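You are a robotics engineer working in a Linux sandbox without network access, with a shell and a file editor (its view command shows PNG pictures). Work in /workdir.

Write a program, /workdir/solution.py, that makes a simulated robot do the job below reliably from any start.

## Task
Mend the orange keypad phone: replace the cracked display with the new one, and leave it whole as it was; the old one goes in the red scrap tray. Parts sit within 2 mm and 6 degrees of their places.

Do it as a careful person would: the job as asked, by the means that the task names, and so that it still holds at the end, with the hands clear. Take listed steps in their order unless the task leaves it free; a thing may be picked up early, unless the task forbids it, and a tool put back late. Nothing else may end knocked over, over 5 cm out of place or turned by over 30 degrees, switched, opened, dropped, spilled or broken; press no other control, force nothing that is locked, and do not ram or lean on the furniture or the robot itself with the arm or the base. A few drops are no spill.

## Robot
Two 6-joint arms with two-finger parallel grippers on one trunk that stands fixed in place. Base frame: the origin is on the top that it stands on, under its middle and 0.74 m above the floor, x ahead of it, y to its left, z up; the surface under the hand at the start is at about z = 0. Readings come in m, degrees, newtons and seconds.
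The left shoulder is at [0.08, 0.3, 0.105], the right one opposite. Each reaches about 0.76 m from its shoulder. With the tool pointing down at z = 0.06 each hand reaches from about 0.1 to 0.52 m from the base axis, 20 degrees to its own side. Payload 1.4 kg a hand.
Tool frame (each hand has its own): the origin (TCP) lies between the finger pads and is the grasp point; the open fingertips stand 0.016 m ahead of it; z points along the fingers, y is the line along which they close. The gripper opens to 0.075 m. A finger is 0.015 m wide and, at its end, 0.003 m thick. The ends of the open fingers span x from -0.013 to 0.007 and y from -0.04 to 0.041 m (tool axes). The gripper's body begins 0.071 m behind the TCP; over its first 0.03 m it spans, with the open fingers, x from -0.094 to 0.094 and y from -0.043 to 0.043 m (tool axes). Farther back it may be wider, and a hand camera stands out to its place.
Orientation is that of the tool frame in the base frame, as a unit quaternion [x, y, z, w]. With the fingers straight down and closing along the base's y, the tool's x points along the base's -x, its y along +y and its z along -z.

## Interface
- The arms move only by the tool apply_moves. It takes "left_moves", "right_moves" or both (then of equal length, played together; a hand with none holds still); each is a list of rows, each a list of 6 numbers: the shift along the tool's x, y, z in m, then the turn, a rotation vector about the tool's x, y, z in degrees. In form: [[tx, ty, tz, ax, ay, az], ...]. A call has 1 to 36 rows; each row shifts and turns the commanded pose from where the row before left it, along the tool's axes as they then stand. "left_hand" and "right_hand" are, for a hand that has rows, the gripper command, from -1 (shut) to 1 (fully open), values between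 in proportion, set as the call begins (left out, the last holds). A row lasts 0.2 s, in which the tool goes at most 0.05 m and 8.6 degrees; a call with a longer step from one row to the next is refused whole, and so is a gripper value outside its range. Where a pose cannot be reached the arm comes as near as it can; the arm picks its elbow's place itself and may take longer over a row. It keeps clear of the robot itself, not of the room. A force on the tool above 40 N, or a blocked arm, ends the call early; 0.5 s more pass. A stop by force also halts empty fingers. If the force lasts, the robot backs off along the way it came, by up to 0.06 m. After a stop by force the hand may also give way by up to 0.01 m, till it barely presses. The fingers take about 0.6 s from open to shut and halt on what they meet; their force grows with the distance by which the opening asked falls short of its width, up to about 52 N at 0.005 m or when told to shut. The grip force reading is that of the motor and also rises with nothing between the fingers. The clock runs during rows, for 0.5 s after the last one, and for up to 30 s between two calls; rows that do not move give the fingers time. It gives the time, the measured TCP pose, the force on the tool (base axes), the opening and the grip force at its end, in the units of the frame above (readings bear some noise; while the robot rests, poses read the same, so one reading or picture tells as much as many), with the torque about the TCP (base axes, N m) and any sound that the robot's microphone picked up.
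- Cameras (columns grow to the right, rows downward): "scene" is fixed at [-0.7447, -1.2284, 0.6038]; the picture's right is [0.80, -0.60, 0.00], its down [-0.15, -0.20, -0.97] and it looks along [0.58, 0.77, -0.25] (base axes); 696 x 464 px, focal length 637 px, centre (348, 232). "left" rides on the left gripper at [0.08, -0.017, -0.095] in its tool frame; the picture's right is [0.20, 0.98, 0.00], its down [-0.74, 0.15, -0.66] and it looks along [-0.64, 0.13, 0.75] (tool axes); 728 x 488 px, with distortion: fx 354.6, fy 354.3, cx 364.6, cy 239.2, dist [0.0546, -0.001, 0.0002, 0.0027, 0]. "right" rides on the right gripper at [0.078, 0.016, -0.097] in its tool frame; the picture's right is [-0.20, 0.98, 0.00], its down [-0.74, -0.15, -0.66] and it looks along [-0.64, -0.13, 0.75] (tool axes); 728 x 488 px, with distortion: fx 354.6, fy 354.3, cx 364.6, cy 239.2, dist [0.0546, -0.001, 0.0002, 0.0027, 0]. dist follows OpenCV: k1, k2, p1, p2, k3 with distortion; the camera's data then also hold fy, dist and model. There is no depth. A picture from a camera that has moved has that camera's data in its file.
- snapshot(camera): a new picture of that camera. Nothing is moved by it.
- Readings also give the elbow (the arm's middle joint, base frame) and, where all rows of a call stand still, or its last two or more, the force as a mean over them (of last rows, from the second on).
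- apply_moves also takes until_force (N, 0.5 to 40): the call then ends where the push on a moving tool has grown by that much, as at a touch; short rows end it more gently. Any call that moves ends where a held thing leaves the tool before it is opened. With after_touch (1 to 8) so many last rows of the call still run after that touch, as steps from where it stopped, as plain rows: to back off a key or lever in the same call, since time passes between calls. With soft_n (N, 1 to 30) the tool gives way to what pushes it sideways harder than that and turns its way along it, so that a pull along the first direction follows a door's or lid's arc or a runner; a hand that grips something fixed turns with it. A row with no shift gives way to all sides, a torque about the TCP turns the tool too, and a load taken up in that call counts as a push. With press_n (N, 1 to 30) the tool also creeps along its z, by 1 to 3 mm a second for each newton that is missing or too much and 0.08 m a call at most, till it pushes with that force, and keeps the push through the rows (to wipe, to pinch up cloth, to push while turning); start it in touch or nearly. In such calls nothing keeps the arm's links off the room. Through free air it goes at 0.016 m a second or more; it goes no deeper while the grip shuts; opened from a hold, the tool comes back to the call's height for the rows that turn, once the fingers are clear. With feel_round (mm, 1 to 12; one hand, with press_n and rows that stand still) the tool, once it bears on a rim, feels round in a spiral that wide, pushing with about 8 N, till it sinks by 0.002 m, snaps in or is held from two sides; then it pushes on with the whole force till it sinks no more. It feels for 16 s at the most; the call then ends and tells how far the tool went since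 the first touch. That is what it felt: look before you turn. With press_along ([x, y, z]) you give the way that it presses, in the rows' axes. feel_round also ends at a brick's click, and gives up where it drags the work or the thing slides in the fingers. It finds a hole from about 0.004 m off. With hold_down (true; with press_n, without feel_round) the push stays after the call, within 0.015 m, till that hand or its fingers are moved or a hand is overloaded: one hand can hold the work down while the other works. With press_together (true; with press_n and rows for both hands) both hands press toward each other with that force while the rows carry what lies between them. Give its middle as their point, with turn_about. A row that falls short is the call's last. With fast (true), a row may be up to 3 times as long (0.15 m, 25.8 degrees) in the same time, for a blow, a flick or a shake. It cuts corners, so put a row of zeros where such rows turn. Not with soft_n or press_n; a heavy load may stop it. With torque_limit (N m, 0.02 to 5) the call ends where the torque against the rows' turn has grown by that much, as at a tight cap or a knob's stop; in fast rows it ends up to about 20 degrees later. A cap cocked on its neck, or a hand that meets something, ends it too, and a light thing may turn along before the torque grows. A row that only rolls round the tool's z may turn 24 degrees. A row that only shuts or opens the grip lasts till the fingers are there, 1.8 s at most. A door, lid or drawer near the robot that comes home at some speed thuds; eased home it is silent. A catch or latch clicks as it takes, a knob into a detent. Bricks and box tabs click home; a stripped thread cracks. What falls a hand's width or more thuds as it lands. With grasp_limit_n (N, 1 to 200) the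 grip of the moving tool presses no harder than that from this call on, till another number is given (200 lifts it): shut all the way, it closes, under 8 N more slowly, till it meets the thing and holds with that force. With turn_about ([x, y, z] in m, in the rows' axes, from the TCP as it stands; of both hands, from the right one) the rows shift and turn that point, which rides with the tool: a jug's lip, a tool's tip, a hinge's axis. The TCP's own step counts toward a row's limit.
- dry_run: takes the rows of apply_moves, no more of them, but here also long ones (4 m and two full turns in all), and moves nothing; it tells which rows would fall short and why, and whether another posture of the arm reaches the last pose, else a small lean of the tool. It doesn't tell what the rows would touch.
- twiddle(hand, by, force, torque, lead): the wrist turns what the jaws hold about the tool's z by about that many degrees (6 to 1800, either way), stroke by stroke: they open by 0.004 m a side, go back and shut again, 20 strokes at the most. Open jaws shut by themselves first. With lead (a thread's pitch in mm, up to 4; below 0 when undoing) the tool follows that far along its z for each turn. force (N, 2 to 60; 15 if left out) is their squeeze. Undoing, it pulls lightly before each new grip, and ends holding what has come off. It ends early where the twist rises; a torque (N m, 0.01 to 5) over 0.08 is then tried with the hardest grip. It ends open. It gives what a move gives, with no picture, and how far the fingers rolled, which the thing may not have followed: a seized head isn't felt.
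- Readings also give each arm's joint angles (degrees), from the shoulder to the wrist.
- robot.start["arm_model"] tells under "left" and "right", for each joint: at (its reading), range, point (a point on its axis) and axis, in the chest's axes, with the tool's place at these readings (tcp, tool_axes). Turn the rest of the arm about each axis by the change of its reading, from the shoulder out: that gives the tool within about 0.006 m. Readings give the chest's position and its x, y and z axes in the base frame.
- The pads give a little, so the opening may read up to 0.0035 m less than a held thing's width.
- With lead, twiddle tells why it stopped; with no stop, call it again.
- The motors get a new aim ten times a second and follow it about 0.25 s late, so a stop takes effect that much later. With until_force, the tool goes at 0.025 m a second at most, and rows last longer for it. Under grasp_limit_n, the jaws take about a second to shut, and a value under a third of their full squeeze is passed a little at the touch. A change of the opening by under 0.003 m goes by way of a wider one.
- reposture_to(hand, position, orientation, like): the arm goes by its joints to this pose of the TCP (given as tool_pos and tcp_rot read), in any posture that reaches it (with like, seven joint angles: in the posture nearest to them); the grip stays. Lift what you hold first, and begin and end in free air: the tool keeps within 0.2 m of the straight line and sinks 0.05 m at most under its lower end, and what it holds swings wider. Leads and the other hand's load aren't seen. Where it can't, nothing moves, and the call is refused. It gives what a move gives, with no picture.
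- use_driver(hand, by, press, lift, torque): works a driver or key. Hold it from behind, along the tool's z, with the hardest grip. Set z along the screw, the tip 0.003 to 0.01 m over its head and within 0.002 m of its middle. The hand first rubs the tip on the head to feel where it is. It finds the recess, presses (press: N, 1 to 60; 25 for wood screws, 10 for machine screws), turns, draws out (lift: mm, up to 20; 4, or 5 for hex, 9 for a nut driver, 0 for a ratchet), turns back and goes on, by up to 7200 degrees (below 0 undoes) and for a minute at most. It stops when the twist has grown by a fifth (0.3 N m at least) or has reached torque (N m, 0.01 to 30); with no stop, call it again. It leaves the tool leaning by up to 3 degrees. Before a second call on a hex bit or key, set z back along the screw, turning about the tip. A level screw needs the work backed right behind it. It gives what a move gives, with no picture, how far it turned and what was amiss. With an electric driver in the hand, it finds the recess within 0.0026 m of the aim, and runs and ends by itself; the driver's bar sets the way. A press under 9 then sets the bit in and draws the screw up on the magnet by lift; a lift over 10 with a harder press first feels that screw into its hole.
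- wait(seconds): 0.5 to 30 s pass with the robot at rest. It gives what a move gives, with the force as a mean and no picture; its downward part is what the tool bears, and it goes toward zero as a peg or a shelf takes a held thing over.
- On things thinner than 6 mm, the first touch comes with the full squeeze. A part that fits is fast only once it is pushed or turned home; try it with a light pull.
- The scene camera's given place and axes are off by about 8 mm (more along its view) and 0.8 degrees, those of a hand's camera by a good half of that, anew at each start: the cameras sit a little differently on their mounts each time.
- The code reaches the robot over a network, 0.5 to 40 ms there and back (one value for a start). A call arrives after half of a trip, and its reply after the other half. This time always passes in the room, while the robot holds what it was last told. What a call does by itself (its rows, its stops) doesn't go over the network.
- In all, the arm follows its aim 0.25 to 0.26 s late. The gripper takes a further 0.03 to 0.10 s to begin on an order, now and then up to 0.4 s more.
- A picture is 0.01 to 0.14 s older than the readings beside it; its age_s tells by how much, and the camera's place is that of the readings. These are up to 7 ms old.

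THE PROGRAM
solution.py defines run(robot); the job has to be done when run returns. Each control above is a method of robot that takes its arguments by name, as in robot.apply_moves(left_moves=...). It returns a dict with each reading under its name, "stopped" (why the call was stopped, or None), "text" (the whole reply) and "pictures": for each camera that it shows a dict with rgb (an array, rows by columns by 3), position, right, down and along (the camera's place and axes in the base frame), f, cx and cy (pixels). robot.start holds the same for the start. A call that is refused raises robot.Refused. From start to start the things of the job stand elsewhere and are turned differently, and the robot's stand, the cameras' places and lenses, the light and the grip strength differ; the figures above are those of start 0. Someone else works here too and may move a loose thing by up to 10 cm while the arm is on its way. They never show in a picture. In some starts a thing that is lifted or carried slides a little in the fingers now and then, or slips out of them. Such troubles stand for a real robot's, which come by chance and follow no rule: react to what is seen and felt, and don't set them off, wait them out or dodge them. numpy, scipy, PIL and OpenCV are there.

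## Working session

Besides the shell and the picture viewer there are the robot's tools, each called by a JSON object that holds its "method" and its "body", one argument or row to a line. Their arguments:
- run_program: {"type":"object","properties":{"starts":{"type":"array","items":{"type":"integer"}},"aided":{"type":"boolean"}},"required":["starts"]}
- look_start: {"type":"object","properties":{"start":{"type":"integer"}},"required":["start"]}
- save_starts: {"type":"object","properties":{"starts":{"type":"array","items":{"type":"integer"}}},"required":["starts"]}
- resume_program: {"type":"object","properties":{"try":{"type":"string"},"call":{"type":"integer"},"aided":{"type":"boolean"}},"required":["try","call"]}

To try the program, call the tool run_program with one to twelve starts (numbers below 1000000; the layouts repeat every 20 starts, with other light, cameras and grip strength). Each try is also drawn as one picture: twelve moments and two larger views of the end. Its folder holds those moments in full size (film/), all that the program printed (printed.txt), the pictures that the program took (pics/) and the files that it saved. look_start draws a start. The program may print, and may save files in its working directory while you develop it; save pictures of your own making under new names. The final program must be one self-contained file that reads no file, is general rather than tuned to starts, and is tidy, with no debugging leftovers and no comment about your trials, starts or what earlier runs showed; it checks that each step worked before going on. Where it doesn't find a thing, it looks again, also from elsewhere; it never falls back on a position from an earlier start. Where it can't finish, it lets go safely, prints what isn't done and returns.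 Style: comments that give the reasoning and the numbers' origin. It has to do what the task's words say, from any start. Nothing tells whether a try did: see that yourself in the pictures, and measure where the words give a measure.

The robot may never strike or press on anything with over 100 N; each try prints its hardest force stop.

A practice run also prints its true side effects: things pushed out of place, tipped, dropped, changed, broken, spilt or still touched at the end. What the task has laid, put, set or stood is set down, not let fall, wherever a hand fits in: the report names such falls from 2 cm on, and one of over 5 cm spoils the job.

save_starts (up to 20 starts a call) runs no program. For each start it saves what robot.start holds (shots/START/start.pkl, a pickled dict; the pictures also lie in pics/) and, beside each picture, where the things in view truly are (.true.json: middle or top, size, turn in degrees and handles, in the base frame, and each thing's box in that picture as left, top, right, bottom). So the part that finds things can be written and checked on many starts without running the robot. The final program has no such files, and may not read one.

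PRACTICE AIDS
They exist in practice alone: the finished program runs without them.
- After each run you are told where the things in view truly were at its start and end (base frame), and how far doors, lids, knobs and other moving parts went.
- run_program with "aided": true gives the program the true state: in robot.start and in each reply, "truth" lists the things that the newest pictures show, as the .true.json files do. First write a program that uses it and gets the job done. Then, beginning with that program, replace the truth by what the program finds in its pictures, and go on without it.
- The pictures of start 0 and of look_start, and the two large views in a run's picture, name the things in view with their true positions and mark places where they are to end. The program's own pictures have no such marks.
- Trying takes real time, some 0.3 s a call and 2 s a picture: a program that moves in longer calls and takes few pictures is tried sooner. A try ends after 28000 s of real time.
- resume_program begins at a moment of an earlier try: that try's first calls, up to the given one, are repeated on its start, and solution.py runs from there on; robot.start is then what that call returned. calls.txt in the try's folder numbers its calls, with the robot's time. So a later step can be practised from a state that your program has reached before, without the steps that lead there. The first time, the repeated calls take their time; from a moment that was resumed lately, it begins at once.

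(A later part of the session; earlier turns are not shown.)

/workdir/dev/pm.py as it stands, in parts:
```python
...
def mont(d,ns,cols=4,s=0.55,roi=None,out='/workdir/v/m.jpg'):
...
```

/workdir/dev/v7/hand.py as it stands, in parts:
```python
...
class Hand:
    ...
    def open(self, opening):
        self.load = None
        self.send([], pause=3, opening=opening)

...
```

```bash
cd /workdir && cat dev/job.py
```

```text
# ------------------------------------------------------------------ the job

OVER_ALL = 47.0     # a height that clears the phone (41.5), the tallest thing, with the arm's error
# Grips across a part's middle. The hand leans away from the arm's foot when near it, and toward it when far out;
# it then stands higher, since a fingertip is 12 mm long.
GRIPS = [pose(x, 0, 6 * np.sin(np.radians(abs(lean))), ry=lean)
         for x, lean in ((0, 0), (5, 0), (5, 7), (5, 14), (5, 21), (0, -7), (0, -14), (0, -21))]
SWIVELS = [pose(rz=yaw) for yaw in range(-6, 7, 2)]
# A part that has fallen may lie aslant on the edge of another thing.
SLANTS = [pose(0, 0, 3, rx, ry, rz) for rx, ry, _ in lattice(20, 20, 0, 10) for rz in (-4, 4)]


class Job:
    def __init__(self, robot):
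        self.hand = Hand(robot)
        self.ready = False                              # whether all things have been found
        self.where = {}                                 # where each thing was seen last
        self.fitted = {COVER, MAT, RETAINER, OLD}       # the parts that sit in the phone
        self.homes = {}                                 # how each part was seen to sit before it came out
        # How uncertain the six joints' bias and the phone's x, y, z and yaw are.
        self.doubt = np.diag(np.square([2.0] * 6 + [30, 30, 4, 10]))

    # -------------------------------------------------------------- seeing

    def world(self):
        """The pose of the base frame in the camera's frame."""
        return self.hand.eye @ inv(self.hand.at())

    def sight_phone(self, picture, loose=None, learn=True):
        """Corrects the hand's pose by the phone in a picture, in which a loose part may lie on it."""
        hand, phone = self.hand, self.where[PHONE]
        marks = [PHONE.outline] if COVER in self.fitted else [PLATE, RIM]
        marks.append(SEATED_KEYS if MAT in self.fitted else DOMES)
        hidden = picture.shadow(loose[1], loose[0].solids) if loose else None
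        at, share, hits = picture.fit(np.vstack(marks), self.world() @ phone, (2, 2, 2, 1, 1, 1), (4, 3, 2), hidden)
        if share < 0.55 or hits < 50:
            raise Trouble('cannot see the phone in its clamp')
        self.learn(inv(at) @ hand.eye, learn)

    def learn(self, grip, lasting=True):
        """Takes in where the grip was seen in the phone's frame.

        The hand's error comes mostly from a steady bias of each joint, which a Kalman filter estimates
        together with the phone's place. A hand that presses is bent, so nothing lasting is learnt from it."""
        hand = self.hand
        angles = hand.angles()
        if lasting:
            at, slopes = hand.arm.chain(angles + hand.bias)
            seen = self.where[PHONE] @ grip
            swing = np.r_[np.radians(np.cross([0, 0, 1], seen[:3, 3] - self.where[PHONE][:3, 3])), 0, 0, 1]
            slopes = np.c_[slopes, -np.eye(6)[:, :3], -swing]
            noise = np.diag(np.square([0.7, 0.7, 0.7, 0.3, 0.3, 0.3]))      # play in the gears
            gain = self.doubt @ slopes.T @ inv(slopes @ self.doubt @ slopes.T + noise)
            change = gain @ offset(at, seen)
            self.doubt -= gain @ slopes @ self.doubt
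            hand.bias += change[:6]
            self.where[PHONE] = moved(self.where[PHONE], np.r_[change[6:9], 0, 0, change[9]])
        hand.rest = offset(hand.arm.chain(angles + hand.bias)[0], self.where[PHONE] @ grip)

    def measure(self, thing, picture, guess, reach=9.0, slack=0.0):
        """A thing's pose near a guess, or None, and the share of its edges in view that lie where they should."""
        world = self.world()
        hidden, coverage, reaches = np.zeros_like(picture.hidden), 0.3, (6, 4, 3, 2)
        if not isinstance(thing, Part):
            guess = pose(*guess[:3, 3], rz=yaw_of(guess))
        if thing in (BOARD, TRAY):
            # Their edges are rounded, they are too big for a near view, and what lies on them hides more.
            coverage, reaches = 0.13 if thing in self.where else 0.3, (8, 6, 4)
            for part in {COVER, MAT, RETAINER, OLD} - self.fitted - {self.hand.load}:
                hidden |= picture.shadow(world @ self.where[part], part.solids, margin=10)

        def best_fit(turns, lean):
            guesses = [world @ guess @ turn for turn in turns]
            starts = [world @ guess] + picture.search(thing.outline, guesses, lattice(reach, reach, 6, 1.5), 2)[:2]
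            fits = [picture.fit(thing.outline, start, (3, 3, 5, lean, lean, 3), reaches, hidden) for start in starts]
            return max(fits, key=lambda fit: fit[1] * fit[2])

        # The phone is seen before the hand's tilt is known.
        at, share, hits = best_fit(SWIVELS, 3 if thing is PHONE else 1.5)
        if isinstance(thing, Part) and self.ready and 0.35 < share < 0.85:
            # With more freedom a fit is always a little better, so it must be much better to count.
            slanted = best_fit(SLANTS, 5)
            if slanted[1] > max(share + 0.15, 0.8):
                at, share, hits = slanted
        # Turned by 90 degrees, the board still matches to 0.7. The old display's walls don't show in the red tray.
        least = {BOARD: 0.85, OLD: 0.65}.get(thing, 0.72)
        found = share > least - slack and hits > coverage * len(thing.outline) and looks_right(thing, picture, at)
        return inv(world) @ at if found else None, share

    def right_way_round(self, thing, picture, at, share):
        """A thing's two ends look much alike, so a find is also tried the other way round.

        The wrong way fits worse by 0.1 or more, except for the mat, which only the colours of its keys tell."""
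        other, other_share = self.measure(thing, picture, at @ pose(rz=180), reach=6)
        if other is None:
            return at
        if thing is MAT:
            share, other_share = (key_tint(picture, self.world() @ way) for way in (at, other))
        return other if other_share > share + 0.05 else at

    def spot(self, thing, picture):
        """The places anywhere in a picture where a thing seems to lie, at any yaw."""
        world = self.world()
        cells = lattice(700, 700, 0, 50) + [0, 0, thing.level]
        if isinstance(thing, Part) and self.ready:
            # One that has fallen may also lie on the phone.
            cells = np.vstack([cells, carry_points(self.where[PHONE], lattice(40, 0, 0, 40) + [0, 0, 37])])
        ahead = carry_points(world, cells)
        in_view = (np.abs(picture.project(ahead) - picture.centre) < picture.centre + 20).all(1)
        cells = cells[in_view & (ahead[:, 2] > 60) & (norm(ahead, axis=1) < 380)]
        yaws = range(-90, 90, 8) if thing is TRAY else range(-180, 180, 8)      # the tray's two ends are alike
        guesses = [world @ pose(*cell, rz=yaw) for cell in cells for yaw in yaws]
        tried = []
        for at in picture.search(thing.outline[::len(thing.outline) // 100 + 1], guesses, lattice(27, 27, 0, 3), 4):
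            if all(norm(six(inv(other) @ at) * [1, 1, 1, 0, 0, 0.4]) > 7 for other in tried):
                tried.append(at)
            if len(tried) == 4:
                break
        places = [self.measure(thing, picture, inv(world) @ at, slack=0.07) for at in tried]
        return [at for at, _ in sorted(places, key=lambda place: -place[1]) if at is not None]

    def views(self, around):
        """Takes pictures of the bench, nearest to a point first. The hand keeps to the work's own patch:

        the leaflet stands beyond the tray, and the wall beyond the board."""
        far, left = self.where[PHONE][:2, 3] + [70, 215] if PHONE in self.where else (280, 400)
        bench = [np.array([x, y]) for x in np.linspace(150, far, 3) for y in np.arange(left, -90, -110)]
        around = np.clip(around, (150, -90), (far, left))
        for x, y in [around] + sorted(bench, key=lambda point: norm(point - around)):
            # From this height the camera has the 90 by 200 mm under the hand in clear view. A load stays low.
            goal = self.hand.eased(pose(x, y, OVER_ALL if self.hand.load else 115))
            if self.hand.reaches(goal):
                self.travel(goal)
                yield self.hand.look()

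    def find(self, thing, viewpoint):
        """Looks for a thing where it was seen last, then all round; each find is confirmed from a viewpoint near it."""
        def guesses():
            last = self.where.get(thing)
            if last is not None:
                yield last
            for picture in self.views((self.where.get(PHONE, self.hand.at()) if last is None else last)[:2, 3]):
                yield from self.spot(thing, picture)

        for guess in guesses():
            goals = (self.hand.eased(moved(viewpoint(guess), [ahead, 0, 0, 0, 0, turn]))
                     for turn in (0, 180) for ahead in (0, 15, 30, 45))
            goal = next(filter(self.hand.reaches, goals), None)
            if goal is not None:
                self.travel(goal)
                picture = self.hand.look()
                at, share = self.measure(thing, picture, guess, reach=12)
                if at is not None:
                    self.where[thing] = self.right_way_round(thing, picture, at, share)
                    return picture
        raise Trouble(f'cannot find the {thing.name}')

    # -------------------------------------------------------------- moving

    def travel(self, goal, **options):
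        """Goes up, across and down, with the fingertips or the load's foot just high enough."""
        hand = self.hand
        start = hand.at()
        hang = -carry_points(hand.held, np.vstack(hand.load.solids))[:, 2].min() if hand.load else -4.0
        floor = OVER_ALL + max(hang, 0 if hand.load else 4) + (self.where[PHONE][2, 3] if PHONE in self.where else 0)
        ends = [moved(at, [0, 0, max(floor - at[2, 3], 0), 0, 0, 0]) for at in (start, goal)]
        # The wrist can't roll through a yaw of 180, even where that is the shorter way.
        swing = np.r_[np.zeros(5), yaw_of(goal) - yaw_of(start)]
        change = offset(ends[0], moved(ends[1], -swing))
        length = max(norm(change[:2]), norm(swing) / 3)
        shares = np.linspace(0, 1, 2 + int(length / 20))
        way = [moved(moved(ends[0], change * share), swing * share) for share in shares]
        for at in way[1:-1]:
            # The arm meets its own foot if the grip comes within 130 mm of it, or the low camera within 80.
            for point, room in (np.zeros(3), 145), (inv(hand.eye)[:3, 3], 100 if at[2, 3] < 90 else 0):
                x, y, _ = carry_points(at, point) - hand.arm.points[0]
                if abs(y) < room:
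                    at[0, 3] += max(np.sqrt(room ** 2 - y ** 2) - x, 0)
        hand.trim[:] = 0
        hand.go(*(way if length > 4 else []), goal, step=25 if hand.load else 35, **options)
        if norm(offset(hand.reading(), hand.command)[:3]) > 8:
            # In free air, weight and friction leave less than that, so the robot has cut some rows short.
            hand.command = hand.reading()
            hand.go(goal)

    def above(self, at, height=OVER_ALL + 4):
        """The level pose over a place, at its yaw."""
        return pose(at[0, 3], at[1, 3], height + self.where[PHONE][2, 3], rz=yaw_of(at))

    def holding(self, at):
        """The hand's pose that brings its load to a pose."""
        return at @ inv(self.hand.held)

    def load_at(self):
        return self.hand.at() @ self.hand.held

    # -------------------------------------------------------------- steps

    def survey(self):
        """Finds the phone, learns the hand's error from it, and makes sure that all else is there before opening it."""
        hand = self.hand
        hand.open(WIDEST)
        start = hand.at()
        hand.go(pose(200, start[1, 3], 115), step=30)
        if not any(hand.calibrated for _ in self.views(hand.at()[:2, 3])):
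            raise Trouble('cannot see the fingers')
        self.find(PHONE, lambda at: pose(at[0, 3] - 15, at[1, 3], 90, rz=np.clip(yaw_of(at), -45, 45)))
        grip = inv(self.where[PHONE]) @ hand.at()
        self.where[PHONE] = pose(*self.where[PHONE][:2, 3], 0, rz=yaw_of(self.where[PHONE]))
        self.learn(grip)
        missing = [BOARD, TRAY, NEW]
        for picture in self.views(self.where[PHONE][:2, 3] - [30, 0]):
            for thing in missing[:]:
                for at in self.spot(thing, picture)[:1]:
                    self.where[thing] = at
                    missing.remove(thing)
            if not missing:
                break
        if missing:
            raise Trouble('cannot find the ' + ', the '.join(thing.name for thing in missing))
        for part in self.fitted:
            self.where[part] = self.where[PHONE] @ part.seat
        self.ready = True

    def in_phone(self, at):
        x, y, z = (inv(self.where[PHONE]) @ at)[:3, 3]
        return abs(x) < 60 and abs(y) < 25 and z > 20

    def locate(self, part):
        """Finds a part and leaves the open hand over it; returns the picture from there."""
        hand = self.hand
        if abs(hand.opening() - WIDEST) > 3:
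            hand.open(WIDEST)
        picture = self.find(part, lambda at: self.above(at))
        if self.in_phone(self.where[part]):
            seen = self.world() @ self.where[part]
            self.fitted.discard(part)
            self.sight_phone(picture, (part, seen))
            self.where[part] = inv(self.world()) @ seen
            self.homes.setdefault(NEW if part is OLD else part, inv(self.where[PHONE]) @ self.where[part])
        return picture

    def straddle(self, part, grip):
        """Lowers the open fingers to a grip on a part; tells whether they got there."""
        hand = self.hand
        self.travel(self.where[part] @ pose(z=part.height + 7) @ grip)
        for _ in range(4):
            hand.settle(self.where[part] @ grip, (1.2, 1.2, 0.45))
            at, _ = self.measure(part, hand.look(), self.where[part], reach=3)
            if at is None:
                raise Trouble(f'the {part.name} is no longer between the fingers')
            self.where[part] = at
            miss = (inv(at) @ hand.at() - grip)[:3, 3]
            if (np.abs(miss[:2]) < 2).all() and -0.8 < miss[2] < 0.6:
                return True
            if miss[2] > 3:
                break
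        return False

    def pick(self, part):
        """Grips a part across its middle or, if something is in the fingers' way, beside it, and lifts it a little."""
        hand = self.hand
        # The fingertips end a little above the part's foot, so that it reaches its seat before they land on the
        # phone's body: most so where it must be pressed home. But they need 3 mm of a wall to hold it safely.
        bite = 0.5 if not part.snaps else 1.4 if self.in_phone(self.where[part]) else 2.0
        hand.open(part.width + ROOM)
        # The hand stands over the part facing its way or, if the wrist doesn't roll that far, the other way.
        turn = 0 if abs(yaw_of(inv(hand.at()) @ self.where[part])) < 90 else 180
        for along in (0, 0.15, -0.15):
            grips = [pose(along * part.length, 0, bite, rz=turn) @ grip for grip in GRIPS]
            grip = next((grip for grip in grips if hand.reaches(self.where[part] @ grip)), None)
            if grip is not None and self.straddle(part, grip):
                break
        else:
            raise Trouble(f'the fingers do not get down beside the {part.name}')
        start = hand.at()
        hand.held = inv(start) @ self.where[part]
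        hand.held[1, 3] = 0
        hand.shut(part)
        # The snaps let go at about 5 N, which the soft arm builds up over 7 mm.
        hand.go(moved(start, [0, 0, 16, 0, 0, 0]), step=3)
        if part is RETAINER:
            hand.snaps = 0      # it is the lowest part that snaps on, so now none is fast
        hand.look()
        self.where[part] = self.load_at()
        if self.where[part][2, 3] - (start @ hand.held)[2, 3] < 5:
            raise Trouble(f'the {part.name} does not come up')

    def let_go(self):
        """Opens the fingers where they stand and rises clear."""
        hand = self.hand
        part = hand.load
        self.where[part] = self.load_at()
        here = hand.at()
        hand.go(here)
        hand.open(part.width + ROOM)
        hand.go(*[moved(here, [0, 0, up, 0, 0, 0]) for up in (3, 7, 12, max(OVER_ALL + 4 - here[2, 3], 16))])

    def lower(self, goal, deepest=15):
        """Lowers the load from over a pose of the hand till it lands, and lets go."""
        hand = self.hand
        for depth in range(3, deepest + 1, 3):
            hand.send([hand.aim(moved(goal, [0, 0, -depth, 0, 0, 0]))], step=2)
            # It has landed once the hand stays 2 mm above its command, which is more than friction leaves.
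            if hand.at()[2, 3] - (goal[2, 3] - depth) > 2:
                return self.let_go()
        raise Trouble(f'the {hand.load.name} finds no ground')

    def lay(self, at):
        goal = self.hand.eased(self.holding(at))
        self.travel(moved(goal, [0, 0, 8, 0, 0, 0]))
        self.hand.settle(moved(goal, [0, 0, 8, 0, 0, 0]), 1.5)
        self.lower(goal)

    def set_down(self, thing):
        """Lays the load on its place of the board or in the tray, which is looked at again first."""
        hand = self.hand
        place = PARKING[hand.load] if thing is BOARD else pose(z=4)
        turn = 180 if abs(yaw_of(hand.held)) > 90 else 0       # a part that is held the wrong way round stays so

        def spot_on(at, share=1.0):
            yaw = yaw_of(at if thing is BOARD else self.where[PHONE])
            return pose(*carry_points(at, share * place[:3, 3]), rz=yaw + turn)

        self.find(thing, lambda at: self.holding(self.above(spot_on(at, 0.4), OVER_ALL)))
        self.lay(spot_on(self.where[thing]))

    def turn_round(self, at):
        """Lays a part that is held the wrong way round back where it lay, turned so that both ways are in reach."""
        for turn in sorted(range(-120, 121, 15), key=abs):
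            place = pose(*at[:3, 3], rz=yaw_of(at) + turn)
            if all(map(self.hand.reaches, (self.holding(place), place @ pose(rz=15), place @ pose(rz=-15)))):
                return self.lay(place)
        raise Trouble(f'cannot turn the {self.hand.load.name} round')

    def misfit(self, part, at):
        """How far a part's corners lie from their first places: at most sideways, and at most above.

        Both poses were measured alike, so the camera's own error (up to 1.5 mm in height) drops out."""
        corners = block(-part.length / 2, part.length / 2, -part.width / 2, part.width / 2, 0, 0)
        miss = carry_points(inv(self.where[PHONE] @ self.homes[part]) @ at, corners) - corners
        return np.abs(miss[:, :2]).max(), miss[:, 2].max()

    def snapped(self, part):
        """Whether a part, and the one beneath it that snaps on, were heard to take hold."""
        return self.hand.snaps >= (2 if part is COVER else 1)

    def check_retainer(self, picture=None):
        """The mat lies on the retainer's tab, so it can push the retainer off. That is heard, and may be seen."""
        seated = self.snapped(RETAINER)
        if seated and picture:
            # From over the mat, the retainer is measured to about 1.5 mm.
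            at, _ = self.measure(RETAINER, picture, self.where[PHONE] @ RETAINER.seat, reach=3)
            seated = at is not None and max(self.misfit(RETAINER, at)) < 4
        if not seated:
            raise Trouble('the retainer has come off its snaps')

    def push(self, part, stages, pivot=(0, 0, 0)):
        """Leads the load through stages: (shift and turn about a pivot, from its seat; force; rows to get there)."""
        hand, phone = self.hand, self.where[PHONE]
        anchor = phone @ part.seat @ pose(*pivot)
        commands = []
        for (a, force_a, _), (b, force_b, count) in zip(stages, stages[1:]):
            for row in np.linspace(np.r_[a, force_a], np.r_[b, force_b], count + 1)[1:]:
                at = anchor @ pose(*row[:6])
                commands.append(hand.aim(self.holding(at @ inv(pose(*pivot))), phone[:3, :3] @ row[6:], at[:3, 3]))
        hand.send(commands)

    def slide_in(self, part):
        """Puts a loose part between its guides, which leave 0.3 mm of play and have no chamfer.

        The arm can't stop that exactly, so the guides steer. Tilted, the part sets its far left corner down
        2 to 3 mm inside them, while its other corners clear their 2 mm. It slides left to the guide, lowers its
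        far edge, slides ahead to the guides, and lowers the rest. Half a degree of yaw centres its near end."""
        corner = (part.length / 2, part.width / 2, 0)
        # The retainer's tab reaches 4 mm under the mat, which must land on it so as not to ram its end.
        back = -1.7 if part is MAT else -2.5
        start = (back, -3, 4, -6, 5, 0.5)
        anchor = self.where[PHONE] @ part.seat @ pose(*corner)
        self.hand.settle(self.holding(anchor @ pose(*start) @ inv(pose(*corner))), 0.8)
        self.push(part, [(start, (0, 0, 0), 0),
                         ((back, -3, 0, -6, 5, 0.5), (0, 0, -1.5), 4),
                         ((back, 0.3, 0, -6, 5, 0.5), (0, 3.5, -1.2), 5),
                         ((back, 0.3, 0, 0.5, 5, 0.5), (0, 1.5, -1.5), 5),
                         ((0.3, 0.3, 0, 0.5, 5, 0.5), (4.5, 0.5, -1), 6),
                         ((0.3, 0.3, 0, 0, -0.5, 0.5), (2, 1.5, -2), 6),
                         ((0, 0, 0, 0, 0, 0), (0, 0, -2), 3)], corner)

    def snap_on(self, part):
        """Lowers a part on its snaps, which draw it in from 1 mm off. Circling under a light push helps them."""
        home = (0, 0, 0, 0, 0, 0)
        start = (0, 0, 6.5, 0, 0, 0)
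        self.hand.settle(self.holding(self.where[PHONE] @ part.seat @ pose(*start)), (0.5, 0.5, 1))
        circle = [(home, (1.5 * np.cos(angle), 1.5 * np.sin(angle), -3), 2) for angle in np.radians(range(0, 361, 60))]
        self.push(part, [(start, (0, 0, 0), 0), (home, (0, 0, -2), 6), *circle, (home, (0, 0, -5), 2)])

    def insert(self, part):
        """Seats the load in the phone, and lets go when it is seen to be down and a snap has been heard."""
        hand = self.hand
        home = (0, 0, 0, 0, 0, 0)
        self.travel(self.holding(self.above(self.where[PHONE] @ part.seat, OVER_ALL)))
        self.sight_phone(hand.look())
        for attempt in range(6):
            (self.snap_on if part.snaps else self.slide_in)(part)
            if part is MAT:
                self.check_retainer()
            self.sight_phone(hand.look(), learn=False)
            aside, up = self.misfit(part, self.load_at())
            if part.snaps and aside < 1.2:
                # Twice the force that the snaps need, and a third of what lifts the body out of its clamp.
                self.push(part, [(home, (0, 0, -5), 0), (home, (0, 0, -11), 4), (home, (0, 0, -2), 4)])
            seated = self.snapped(part) if part.snaps else up < 1.6
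            # A part that stays up although it is over its seat is left there, to be gripped anew.
            if aside < 1.2 and (seated or attempt >= 2 and up < 4):
                return self.let_go()
            hand.go(moved(hand.at(), [0, 0, 12, 0, 0, 0]), step=3)
            self.sight_phone(hand.look())
        raise Trouble(f'the {part.name} does not go into its seat')

    def arrived(self, part, target):
        """Looks for a part, and tells whether it lies where it is to go."""
        picture = self.locate(part)
        at = self.where[part]
        if target is BOARD:
            return not self.in_phone(at)
        if target is TRAY:
            return red_all_round(picture, self.world() @ at) and at[2, 3] - self.where[TRAY][2, 3] < 14
        # The camera measures to about 0.5 mm; a part that rests on its guides or snaps stands 2 mm too high.
        aside, up = self.misfit(part, at)
        seated = aside < 1.2 and (up < 1.8 and self.snapped(part) if part.snaps else up < 1.5)
        if part is MAT and self.in_phone(at):
            self.check_retainer(picture)
        if seated:
            self.fitted.add(part)
        return seated

    def bring(self, part, target):
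        """Moves a part to the phone, the board or the tray, till it is seen to be there."""
        for _ in range(4):
            if self.arrived(part, target):
                return
            at = self.where[part]
            self.pick(part)
            if abs(yaw_of(self.hand.held)) > 90:
                self.turn_round(at)
            elif target is PHONE:
                self.insert(part)
            else:
                self.set_down(target)
        if not self.arrived(part, target):
            raise Trouble(f'the {part.name} does not stay where it is put')

    def free_hand(self):
        """Lays down what is still held, in its own place if that can be found, and rises."""
        hand = self.hand
        if hand.load:
            try:
                self.set_down(TRAY if hand.load is OLD else BOARD)
            except Trouble as trouble:
                print(trouble)
        if hand.load:
            self.lower(hand.at(), deepest=75)
        self.rise(OVER_ALL + 4)

    def rise(self, height):
        here = self.hand.at()
        self.hand.go(moved(here, [0, 0, max(height - here[2, 3], 0), 0, 0, 0]))


def run(robot):
    job = Job(robot)
    # The leaflet's order, backward and then forward. A step that is already done costs only a look.
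    steps = [(COVER, BOARD), (MAT, BOARD), (RETAINER, BOARD), (OLD, TRAY),
             (NEW, PHONE), (RETAINER, PHONE), (MAT, PHONE), (COVER, PHONE)]
    beneath = {RETAINER: NEW, MAT: RETAINER, COVER: MAT}
    for _ in range(8):
        try:
            job.free_hand()
            if not job.ready:
                job.survey()
            while steps:
                job.bring(*steps[0])
                steps.pop(0)
            break
        except Trouble as trouble:
            print(f'{trouble}; trying again')
            part, target = steps[0]
            if target is PHONE and part in beneath:
                # The part beneath may have been shifted, and then this one can't be seated.
                steps[:0] = [(part, BOARD), (beneath[part], PHONE)]
    try:
        job.free_hand()
        job.rise(100)
    except Trouble as trouble:
        print(f'{trouble}; the hand stays where it is')
    if steps:
        print('Not done:', ', '.join(f'{part.name} to the {target.name}' for part, target in steps))
    else:
        print('Done: the phone has its new display, and the cracked one lies in the scrap tray.')
```

```bash
cd /workdir && cat dev/pm.py && ls runs/044_start9103 && ls runs/044_start9103/pics | grep png | tr '\n' ' ' && cat dev/hand.py
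```

```text
import sys,cv2,glob,numpy as np
def mont(d,ns,cols=4,s=0.55,roi=None,out='/workdir/v/m.jpg'):
    ims=[]
    for n in ns:
        im=cv2.imread('%s/pics/%03d_left.png'%(d,n))
        if roi: im=im[roi[1]:roi[3],roi[0]:roi[2]]
        im=cv2.resize(im,None,fx=s,fy=s,interpolation=cv2.INTER_AREA if s<1 else cv2.INTER_CUBIC); cv2.putText(im,str(n),(4,16),0,0.6,(0,255,255),2); ims.append(im)
    while len(ims)%cols: ims.append(np.zeros_like(ims[0]))
    cv2.imwrite(out,np.vstack([np.hstack(ims[i:i+cols]) for i in range(0,len(ims),cols)]),[1,88])
calls.txt
film
film.png
pics
printed.txt
solution.py
000_left.png 000_right.png 000_scene.png 007_left.png 010_left.png 014_left.png 017_left.png 021_left.png 025_left.png 028_left.png 036_left.png 040_left.png 044_left.png 056_left.png 060_left.png 068_left.png 077_left.png 085_left.png 089_left.png 092_left.png 104_left.png 108_left.png 118_left.png 122_left.png 125_left.png 137_left.png 140_left.png 149_left.png 153_left.png 156_left.png 167_left.png 171_left.png 178_left.png 182_left.png 188_left.png 192_left.png 195_left.png 210_left.png 222_left.png 234_left.png 246_left.png 260_left.png 274_left.png 285_left.png 297_left.png 309_left.png 314_left.png 329_left.png 341_left.png 352_left.png 364_left.png 377_left.png 391_left.png 403_left.png 414_left.png 426_left.png 431_left.png 445_left.png 457_left.png 468_left.png 480_left.png 493_left.png 507_left.png 518_left.png 530_left.png 541_left.png 546_left.png 561_left.png 572_left.png 583_left.png 595_left.png 608_left.png 620_left.png 633_left.png 644_left.png 656_left.png 667_left.png 672_left.png 686_left.png 698_left.png 709_left.png 720_left.png 731_left.png 734_left.png 736_left.png 739_left.png 746_left.png 749_left.png 754_left.png 758_left.png 760_left.png 767_left.png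 775_left.png 778_left.png 784_left.png 787_left.png 790_left.png 795_left.png 802_left.png 805_left.png 811_left.png 819_left.png 822_left.png 825_left.png 831_left.png 839_left.png 

# ------------------------------------------------------------------ the arm
# The grip frame has its origin between the fingers' ends, y along their closing and z up
# along them, so it lies like the base frame when the hand points down.

TOOL_TO_GRIP = pose(1.2, 0, 15.6, 0, 180, 0)
WIDEST = 75.0
ROOM = 9.0      # the fingers open this much wider than a part: enough for the arm's error, and clear of its neighbours


class Arm:
    """The left arm's kinematics, from the model that the robot gives."""
    JOINTS = [0, 1, 3, 4, 5, 6]     # the third of the seven readings is a dummy

    def __init__(self, start):
        model = start['arm_model']['left']
        chest = np.array(start['chest position'])
        self.home = np.array(model['at'])[self.JOINTS]
        self.limits = np.array(model['range'])[self.JOINTS]
        self.points = 1000 * (np.array(model['point'])[self.JOINTS] + chest)
        self.axes = np.array(model['axis'])[self.JOINTS]
        self.axes /= norm(self.axes, axis=1, keepdims=True)
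        tool = pose(*1000 * (model['tcp'] + chest))
        tool[:3, :3] = Rotation.from_matrix(np.transpose(model['tool_axes'])).as_matrix()
        self.grip = tool @ TOOL_TO_GRIP

    def chain(self, angles):
        """The grip's pose, and its slopes (mm and degrees for each degree of a joint)."""
        turns = Rotation.from_rotvec(self.axes * (angles - self.home)[:, None], degrees=True).as_matrix()
        at, axes, points = np.eye(4), [], []
        for axis, point, turn in zip(self.axes, self.points, turns):
            axes.append(at[:3, :3] @ axis)
            points.append(carry_points(at, point))
            at = at @ np.vstack([np.c_[turn, point - turn @ point], [0, 0, 0, 1]])
        at = at @ self.grip
        return at, np.c_[np.radians(np.cross(axes, at[:3, 3] - points)), axes].T

    def solve(self, goal):
        """The joint angles for a pose of the grip, or None."""
        angles = self.home.copy()
        for _ in range(60):
            at, slopes = self.chain(angles)
            miss = offset(at, goal)
            if np.abs(miss).max() < 1e-3:
                return angles
            step = np.linalg.solve(slopes.T @ slopes + 1e-4 * np.eye(6), slopes.T @ miss)
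            angles = angles + step * min(1, 20 / np.abs(step).max())
        return None


def offset(a, b):
    """The shift and turn, in base axes, that take pose a to pose b."""
    return np.r_[b[:3, 3] - a[:3, 3], six(b @ inv(a))[3:]]


def moved(at, change):
    """A pose shifted and turned on the spot, in base axes."""
    out = pose(0, 0, 0, *change[3:]) @ at
    out[:3, 3] = at[:3, 3] + change[:3]
    return out


# Corners of the left finger's silhouette in the grip frame, y counted from its inner face.
FINGER = np.array([(-6.26, 13.99, 44.6), (-6.11, 7.54, 28.86), (-6.13, 2.6, 1.24),
                   (-5.52, -0.07, 2), (5.51, -0.12, 2), (29.63, 0.67, 28.6)])
FINGER_SOLIDS = [[(-6, 0, 2), (6, 0, 2), (-6, 2.6, 1), (6, 2.6, 2), (-6, 7.5, 29), (30, 0, 29), (-6, 0, 29)],
                 [(-6, 7.5, 29), (30, 0, 29), (-6, 0, 29), (-7, 32, 82), (60, 0, 72), (-7, 0, 82)]]


def finger_outline(opening):
    rows = []
    for side in (-1, 1):
        corners = (FINGER + [0, opening / 2, 0]) * [1, side, 1]
        for a, b in zip(corners, corners[1:]):
            # Anything may lie behind the grey fingers. The short edge at the tip gets closer points.
            cut, step = (0.25, 0.7) if norm(b - a) < 5 else (0.1, 1.5)
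            rows.append(line(a + cut * (b - a), b - cut * (b - a), ANY, step=step))
            rows[-1][:, 3:6] *= side
    return np.vstack(rows)


def rows_through(grips):
    """The rows of a call that leads the grip through some poses."""
    tools = [grip @ inv(TOOL_TO_GRIP) for grip in grips]
    return [(six(inv(a) @ b) / [1000, 1000, 1000, 1, 1, 1]).tolist() for a, b in zip(tools, tools[1:])]


class Trouble(Exception):
    """A step went wrong. The hand is made safe, and the step is tried again."""


class Hand:
    """The left hand with its camera. Poses are true ones: the readings, corrected by what the camera saw."""
    STIFFNESS = np.array([80, 80, 80, 10, 10, 10])      # N m/rad: each joint's torque over its lag

    def __init__(self, robot):
        self.robot, self.reply, self.arm = robot, robot.start, Arm(robot.start)
        self.command = self.reading()
        camera = robot.start['pictures']['left']
        lens = pose(*1000 * np.array(camera['position']))
        lens[:3, :3] = Rotation.from_matrix(np.transpose([camera[k] for k in ('right', 'down', 'along')])).as_matrix()
        self.eye = inv(lens) @ self.arm.grip    # the grip's pose in the camera's frame
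        self.calibrated = False
        self.bias = np.zeros(6)                 # how far each joint truly stands from its reading
        self.rest = np.zeros(6)                 # the hand's error that the bias leaves unexplained
        self.trim = np.zeros(3)                 # how far the command leads the hand against friction
        self.load, self.held = None, None       # the part in the fingers, and its pose in the grip frame
        self.snaps = 0                          # how many snaps were heard to take, less those that popped open

    def reading(self):
        tool = pose(*1000 * np.array(self.reply['left_tool_pos']))
        tool[:3, :3] = Rotation.from_quat(self.reply['left_tcp_rot']).as_matrix()
        return tool @ TOOL_TO_GRIP

    def opening(self):
        return 1000 * self.reply['left_opening']

    def angles(self):
        """The joints' angles. Worked out from the pose, they are finer than their own readings."""
        angles = self.arm.solve(self.reading())
        return np.array(self.reply['left_joint angles'])[Arm.JOINTS] if angles is None else angles

    def at(self):
        return moved(self.arm.chain(self.angles() + self.bias)[0], self.rest)

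    def in_range(self, goal):
        """Whether a pose lies 3 degrees inside the joints' ranges."""
        angles, (low, high) = self.arm.solve(goal), self.arm.limits.T + self.bias
        return angles is not None and ((low + 3 < angles) & (angles < high - 3)).all()

    def eased(self, goal):
        """Far out, the wrist can't bend enough to point straight down; there the hand leans outward as it must."""
        x, y, _ = goal[:3, 3] - self.arm.points[0]
        goals = (moved(goal, np.r_[0, 0, 0, y, -x, 0] * lean / np.hypot(x, y)) for lean in range(0, 25, 3))
        return next(filter(self.in_range, goals), goal)

    def reaches(self, goal):
        """Whether a pose is in range, and 10 mm clear of where the arm meets itself."""
        if not self.in_range(goal):
            return False
        command = self.arm.chain(self.arm.solve(goal) - self.bias)[0]
        inward = self.arm.points[0] - carry_points(command, inv(self.eye)[:3, 3])
        way = [self.command, command, moved(command, np.r_[10 * inward / norm(inward), 0, 0, 0])]
        swing = yaw_of(command) - yaw_of(self.command)
        if abs(swing) > 150:
            # A single row would take the shorter way round, but the wrist can't roll through a yaw of 180.
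            way.insert(1, moved(command, [0, 0, 0, 0, 0, -swing / 2]))
        return 'fall short' not in self.robot.dry_run(left_moves=rows_through(way))['text']

    def aim(self, goal, force=(0, 0, 0), point=None):
        """The command that takes the hand to a pose and, if something holds it there, pushes with a force (N).

        The joints are springs, so each is sent on by its share of the torque over its stiffness."""
        angles = self.arm.solve(moved(goal, np.r_[self.trim, 0, 0, 0] - self.rest))
        if angles is None:
            raise Trouble('a pose is out of reach')
        lever = np.zeros(3) if point is None else point - goal[:3, 3]
        torque = self.arm.chain(angles)[1].T @ np.r_[np.degrees(force), np.cross(lever, force)] / 1000
        return self.arm.chain(angles - self.bias + np.degrees(torque / self.STIFFNESS))[0]

    def send(self, commands, step=20.0, pause=1, opening=None):
        """Moves through commands in rows of at most step mm and 6 degrees, then rests for pause rows."""
        way = [self.command]
        for command in commands:
            start = way[-1]
            change = offset(start, command)
            count = int(max(1, np.ceil(norm(change[:3]) / step), np.ceil(norm(change[3:]) / 6)))
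            way += [moved(start, change * (i + 1) / count) for i in range(count)]
        way += way[-1:] * pause
        options = {} if opening is None else {'left_hand': float(np.clip(2 * opening / WIDEST - 1, -1, 1))}
        for first in range(0, len(way) - 1, 36):
            piece = way[first:first + 37]
            try:
                self.reply = self.robot.apply_moves(left_moves=rows_through(piece), **options)
            except self.robot.Refused as refusal:
                raise Trouble(f'a move was refused: {refusal}') from refusal
            self.command = piece[-1]
            heard = str(self.reply.get('heard', ''))
            self.snaps += heard.count('snap') - heard.count('pop')
            cut_short = self.reply['stopped'] or any('out of reach' in key for key in self.reply)
            if cut_short:
                self.command = self.reading()
            if self.load and self.opening() < self.load.width - 6:
                name, self.load = self.load.name, None
                raise Trouble(f'the {name} slipped out of the fingers')
            if cut_short:
                raise Trouble(f'a move was cut short: {self.reply["stopped"] or "out of reach"}')

    def go(self, *goals, **options):
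        self.send([self.aim(self.eased(goal)) for goal in goals], **options)

    def settle(self, goal, tolerance):
        """The joints stick, then jump by about 1 mm, so the command is nudged till the hand happens to be close.

        It always comes from above: when the shutting fingers shake the joints loose, it must sink, not rise."""
        tolerance = np.broadcast_to(tolerance, 3)
        for _ in range(10):
            miss = offset(self.at(), goal)[:3]
            if (np.abs(miss) <= tolerance).all():
                return
            if norm(offset(self.command, self.aim(self.eased(goal)))[:3]) < 0.3:
                self.trim = np.clip(self.trim + 0.6 * miss, -7, 7)
            if miss[2] > tolerance[2]:
                self.go(moved(goal, [0, 0, 5, 0, 0, 0]))
            self.go(goal, step=8)

    def open(self, opening):
        self.load = None
        self.send([], pause=3, opening=opening)

    def shut(self, part):
        """Grips; the pads give, so a part that is held squarely reads 1.4 mm less than its width."""
        self.send([], pause=6, opening=0)
        opening = self.opening()
        if abs(opening - (part.width - 1.4)) > 2:
            self.open(part.width + ROOM)    # what was caught askew falls back before the hand moves
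            raise Trouble(f'the fingers shut to {opening:.0f} mm, not on the {part.name}')
        self.load = part

    def look(self):
        """A new picture, with the fingers and their load masked. It also shows how the load lies now."""
        picture = Picture(self.robot.snapshot(camera='left')['pictures']['left'])
        opening = self.opening()
        if not self.calibrated:
            # The camera sits some 4 mm and 0.3 degrees from its stated place; the fingers show where.
            outline = finger_outline(opening)
            guess = picture.search(outline, [self.eye], lattice(13, 13, 13, 1.5), 1)[0]
            eye, share, _ = picture.fit(outline, guess, (3, 3, 3, 0.3, 0.3, 0.3), (5, 3, 2))
            if share > 0.85:
                self.eye, self.calibrated = eye, True
        picture.hide(self.eye, [(np.array(solid) + [0, opening / 2, 0]) * [1, side, 1]
                                for solid in FINGER_SOLIDS for side in (-1, 1)])
        if self.load:
            self.held = self.see_load(picture)
            picture.hide(self.eye @ self.held, self.load.solids)
        return picture

    def see_load(self, picture):
        """The pads fix a part's side-to-side place, roll and yaw; it can only slide and pitch between them."""
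        outline, last, spread = self.load.outline, self.eye @ self.held, (2, 0.5, 2, 0.7, 3, 0.7)
        at, share, _ = picture.fit(outline, last, spread, (3, 2, 2))
        if share < 0.8:
            guesses = [last @ pose(ry=pitch) for pitch in range(-30, 31, 5)]
            fits = [picture.fit(outline, guess, spread, (3, 2, 2))
                    for guess in picture.search(outline, guesses, lattice(10, 0, 6, 1), 1)[:4]]
            best = max(fits, key=lambda fit: fit[1])
            # Like edges may lie behind the load, so it counts as having slid only if that fits clearly better.
            if best[1] > share + 0.15:
                at, share, _ = best
        if share < 0.5:
            raise Trouble(f'cannot see how the {self.load.name} lies in the fingers')
        return inv(self.eye) @ at
```

```bash
cd /workdir && python3 -c "
exec(open('dev/pm.py').read())
mont('runs/044_start9103',[178,182,188,192,195,210,222,234,246,672,686,731],4,0.55)
" && sed -n 186,236p runs/044_start9103/calls.txt | cut -c1-260
```

```text
186 208.2 s apply_moves
187 209.2 s apply_moves
188 210.1 s apply_moves
189 211.1 s apply_moves
190 212.1 s apply_moves
191 213.0 s apply_moves
192 214.0 s apply_moves
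193 214.0 s snapshot
194 215.3 s apply_moves
195 216.3 s apply_moves
196 217.3 s apply_moves
197 218.2 s apply_moves
198 219.2 s apply_moves
199 220.2 s apply_moves
200 221.1 s apply_moves
201 222.1 s apply_moves
202 223.0 s apply_moves
203 224.0 s apply_moves
204 224.0 s snapshot
205 225.4 s apply_moves
206 226.3 s apply_moves
207 227.3 s apply_moves
208 228.3 s apply_moves
209 229.2 s apply_moves
210 230.2 s apply_moves
211 231.1 s apply_moves
212 232.1 s apply_moves
213 233.1 s apply_moves
214 234.0 s apply_moves
215 234.1 s snapshot
216 234.5 s dry_run
217 236.3 s apply_moves
218 237.4 s apply_moves
219 238.4 s apply_moves
220 239.3 s apply_moves
221 240.3 s apply_moves
222 241.3 s apply_moves
223 242.2 s apply_moves
224 243.2 s apply_moves
225 244.2 s apply_moves
226 245.1 s apply_moves
227 246.1 s apply_moves
228 246.1 s snapshot
229 246.5 s dry_run
230 248.3 s apply_moves
231 249.4 s apply_moves
232 250.4 s apply_moves
233 251.4 s apply_moves
234 252.3 s apply_moves
235 253.3 s apply_moves
236 254.3 s apply_moves
```

View /workdir/v/m.jpg

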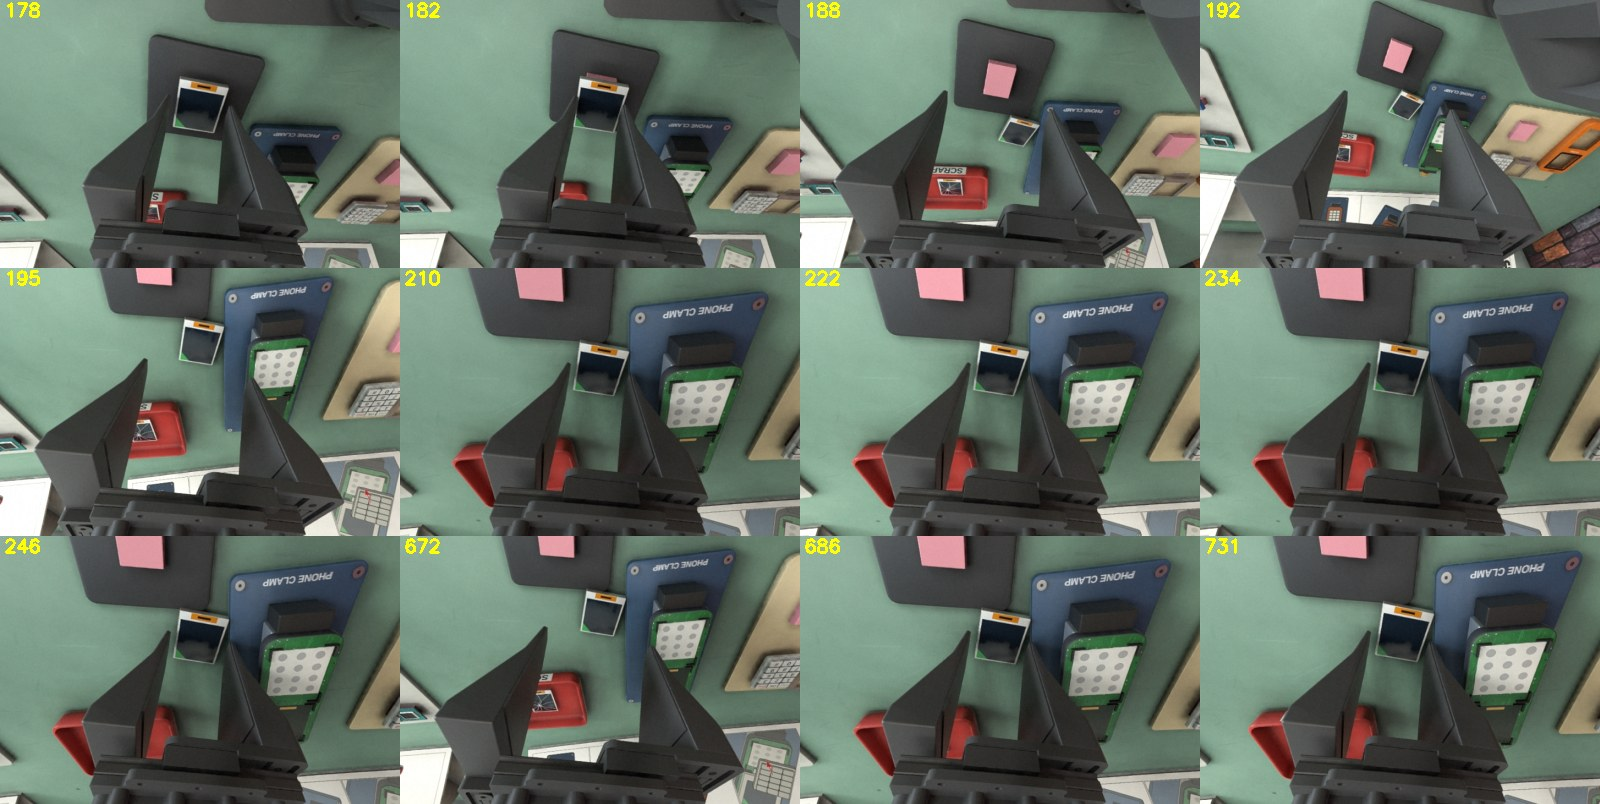

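```bash
cd /workdir && for r in $(ls runs | cut -d_ -f1 | sort -u | tail -22); do n=$(ls -d runs/${r}_* | wc -l); s=$(grep -l -E "slipped out|left the tool" runs/${r}_*/printed.txt 2>/dev/null | sed 's/.*start\([0-9]*\).*/\1/' | tr '\n' ' '); echo "$r n=$n slips: $s"; done
```

```text
023 n=1 slips: 
024 n=1 slips: 
025 n=1 slips: 
026 n=4 slips: 
027 n=8 slips: 
028 n=12 slips: 
029 n=8 slips: 0 1 11 18 2 3 5 8 
030 n=12 slips: 
031 n=12 slips: 1502 
032 n=4 slips: 1502 2112 
033 n=2 slips: 
034 n=4 slips: 
035 n=12 slips: 
036 n=8 slips: 11 13 14 16 18 5 7 9 
037 n=2 slips: 
038 n=3 slips: 
039 n=12 slips: 
040 n=1 slips: 
041 n=1 slips: 
042 n=2 slips: 
043 n=10 slips: 
044 n=12 slips: 9103 
```

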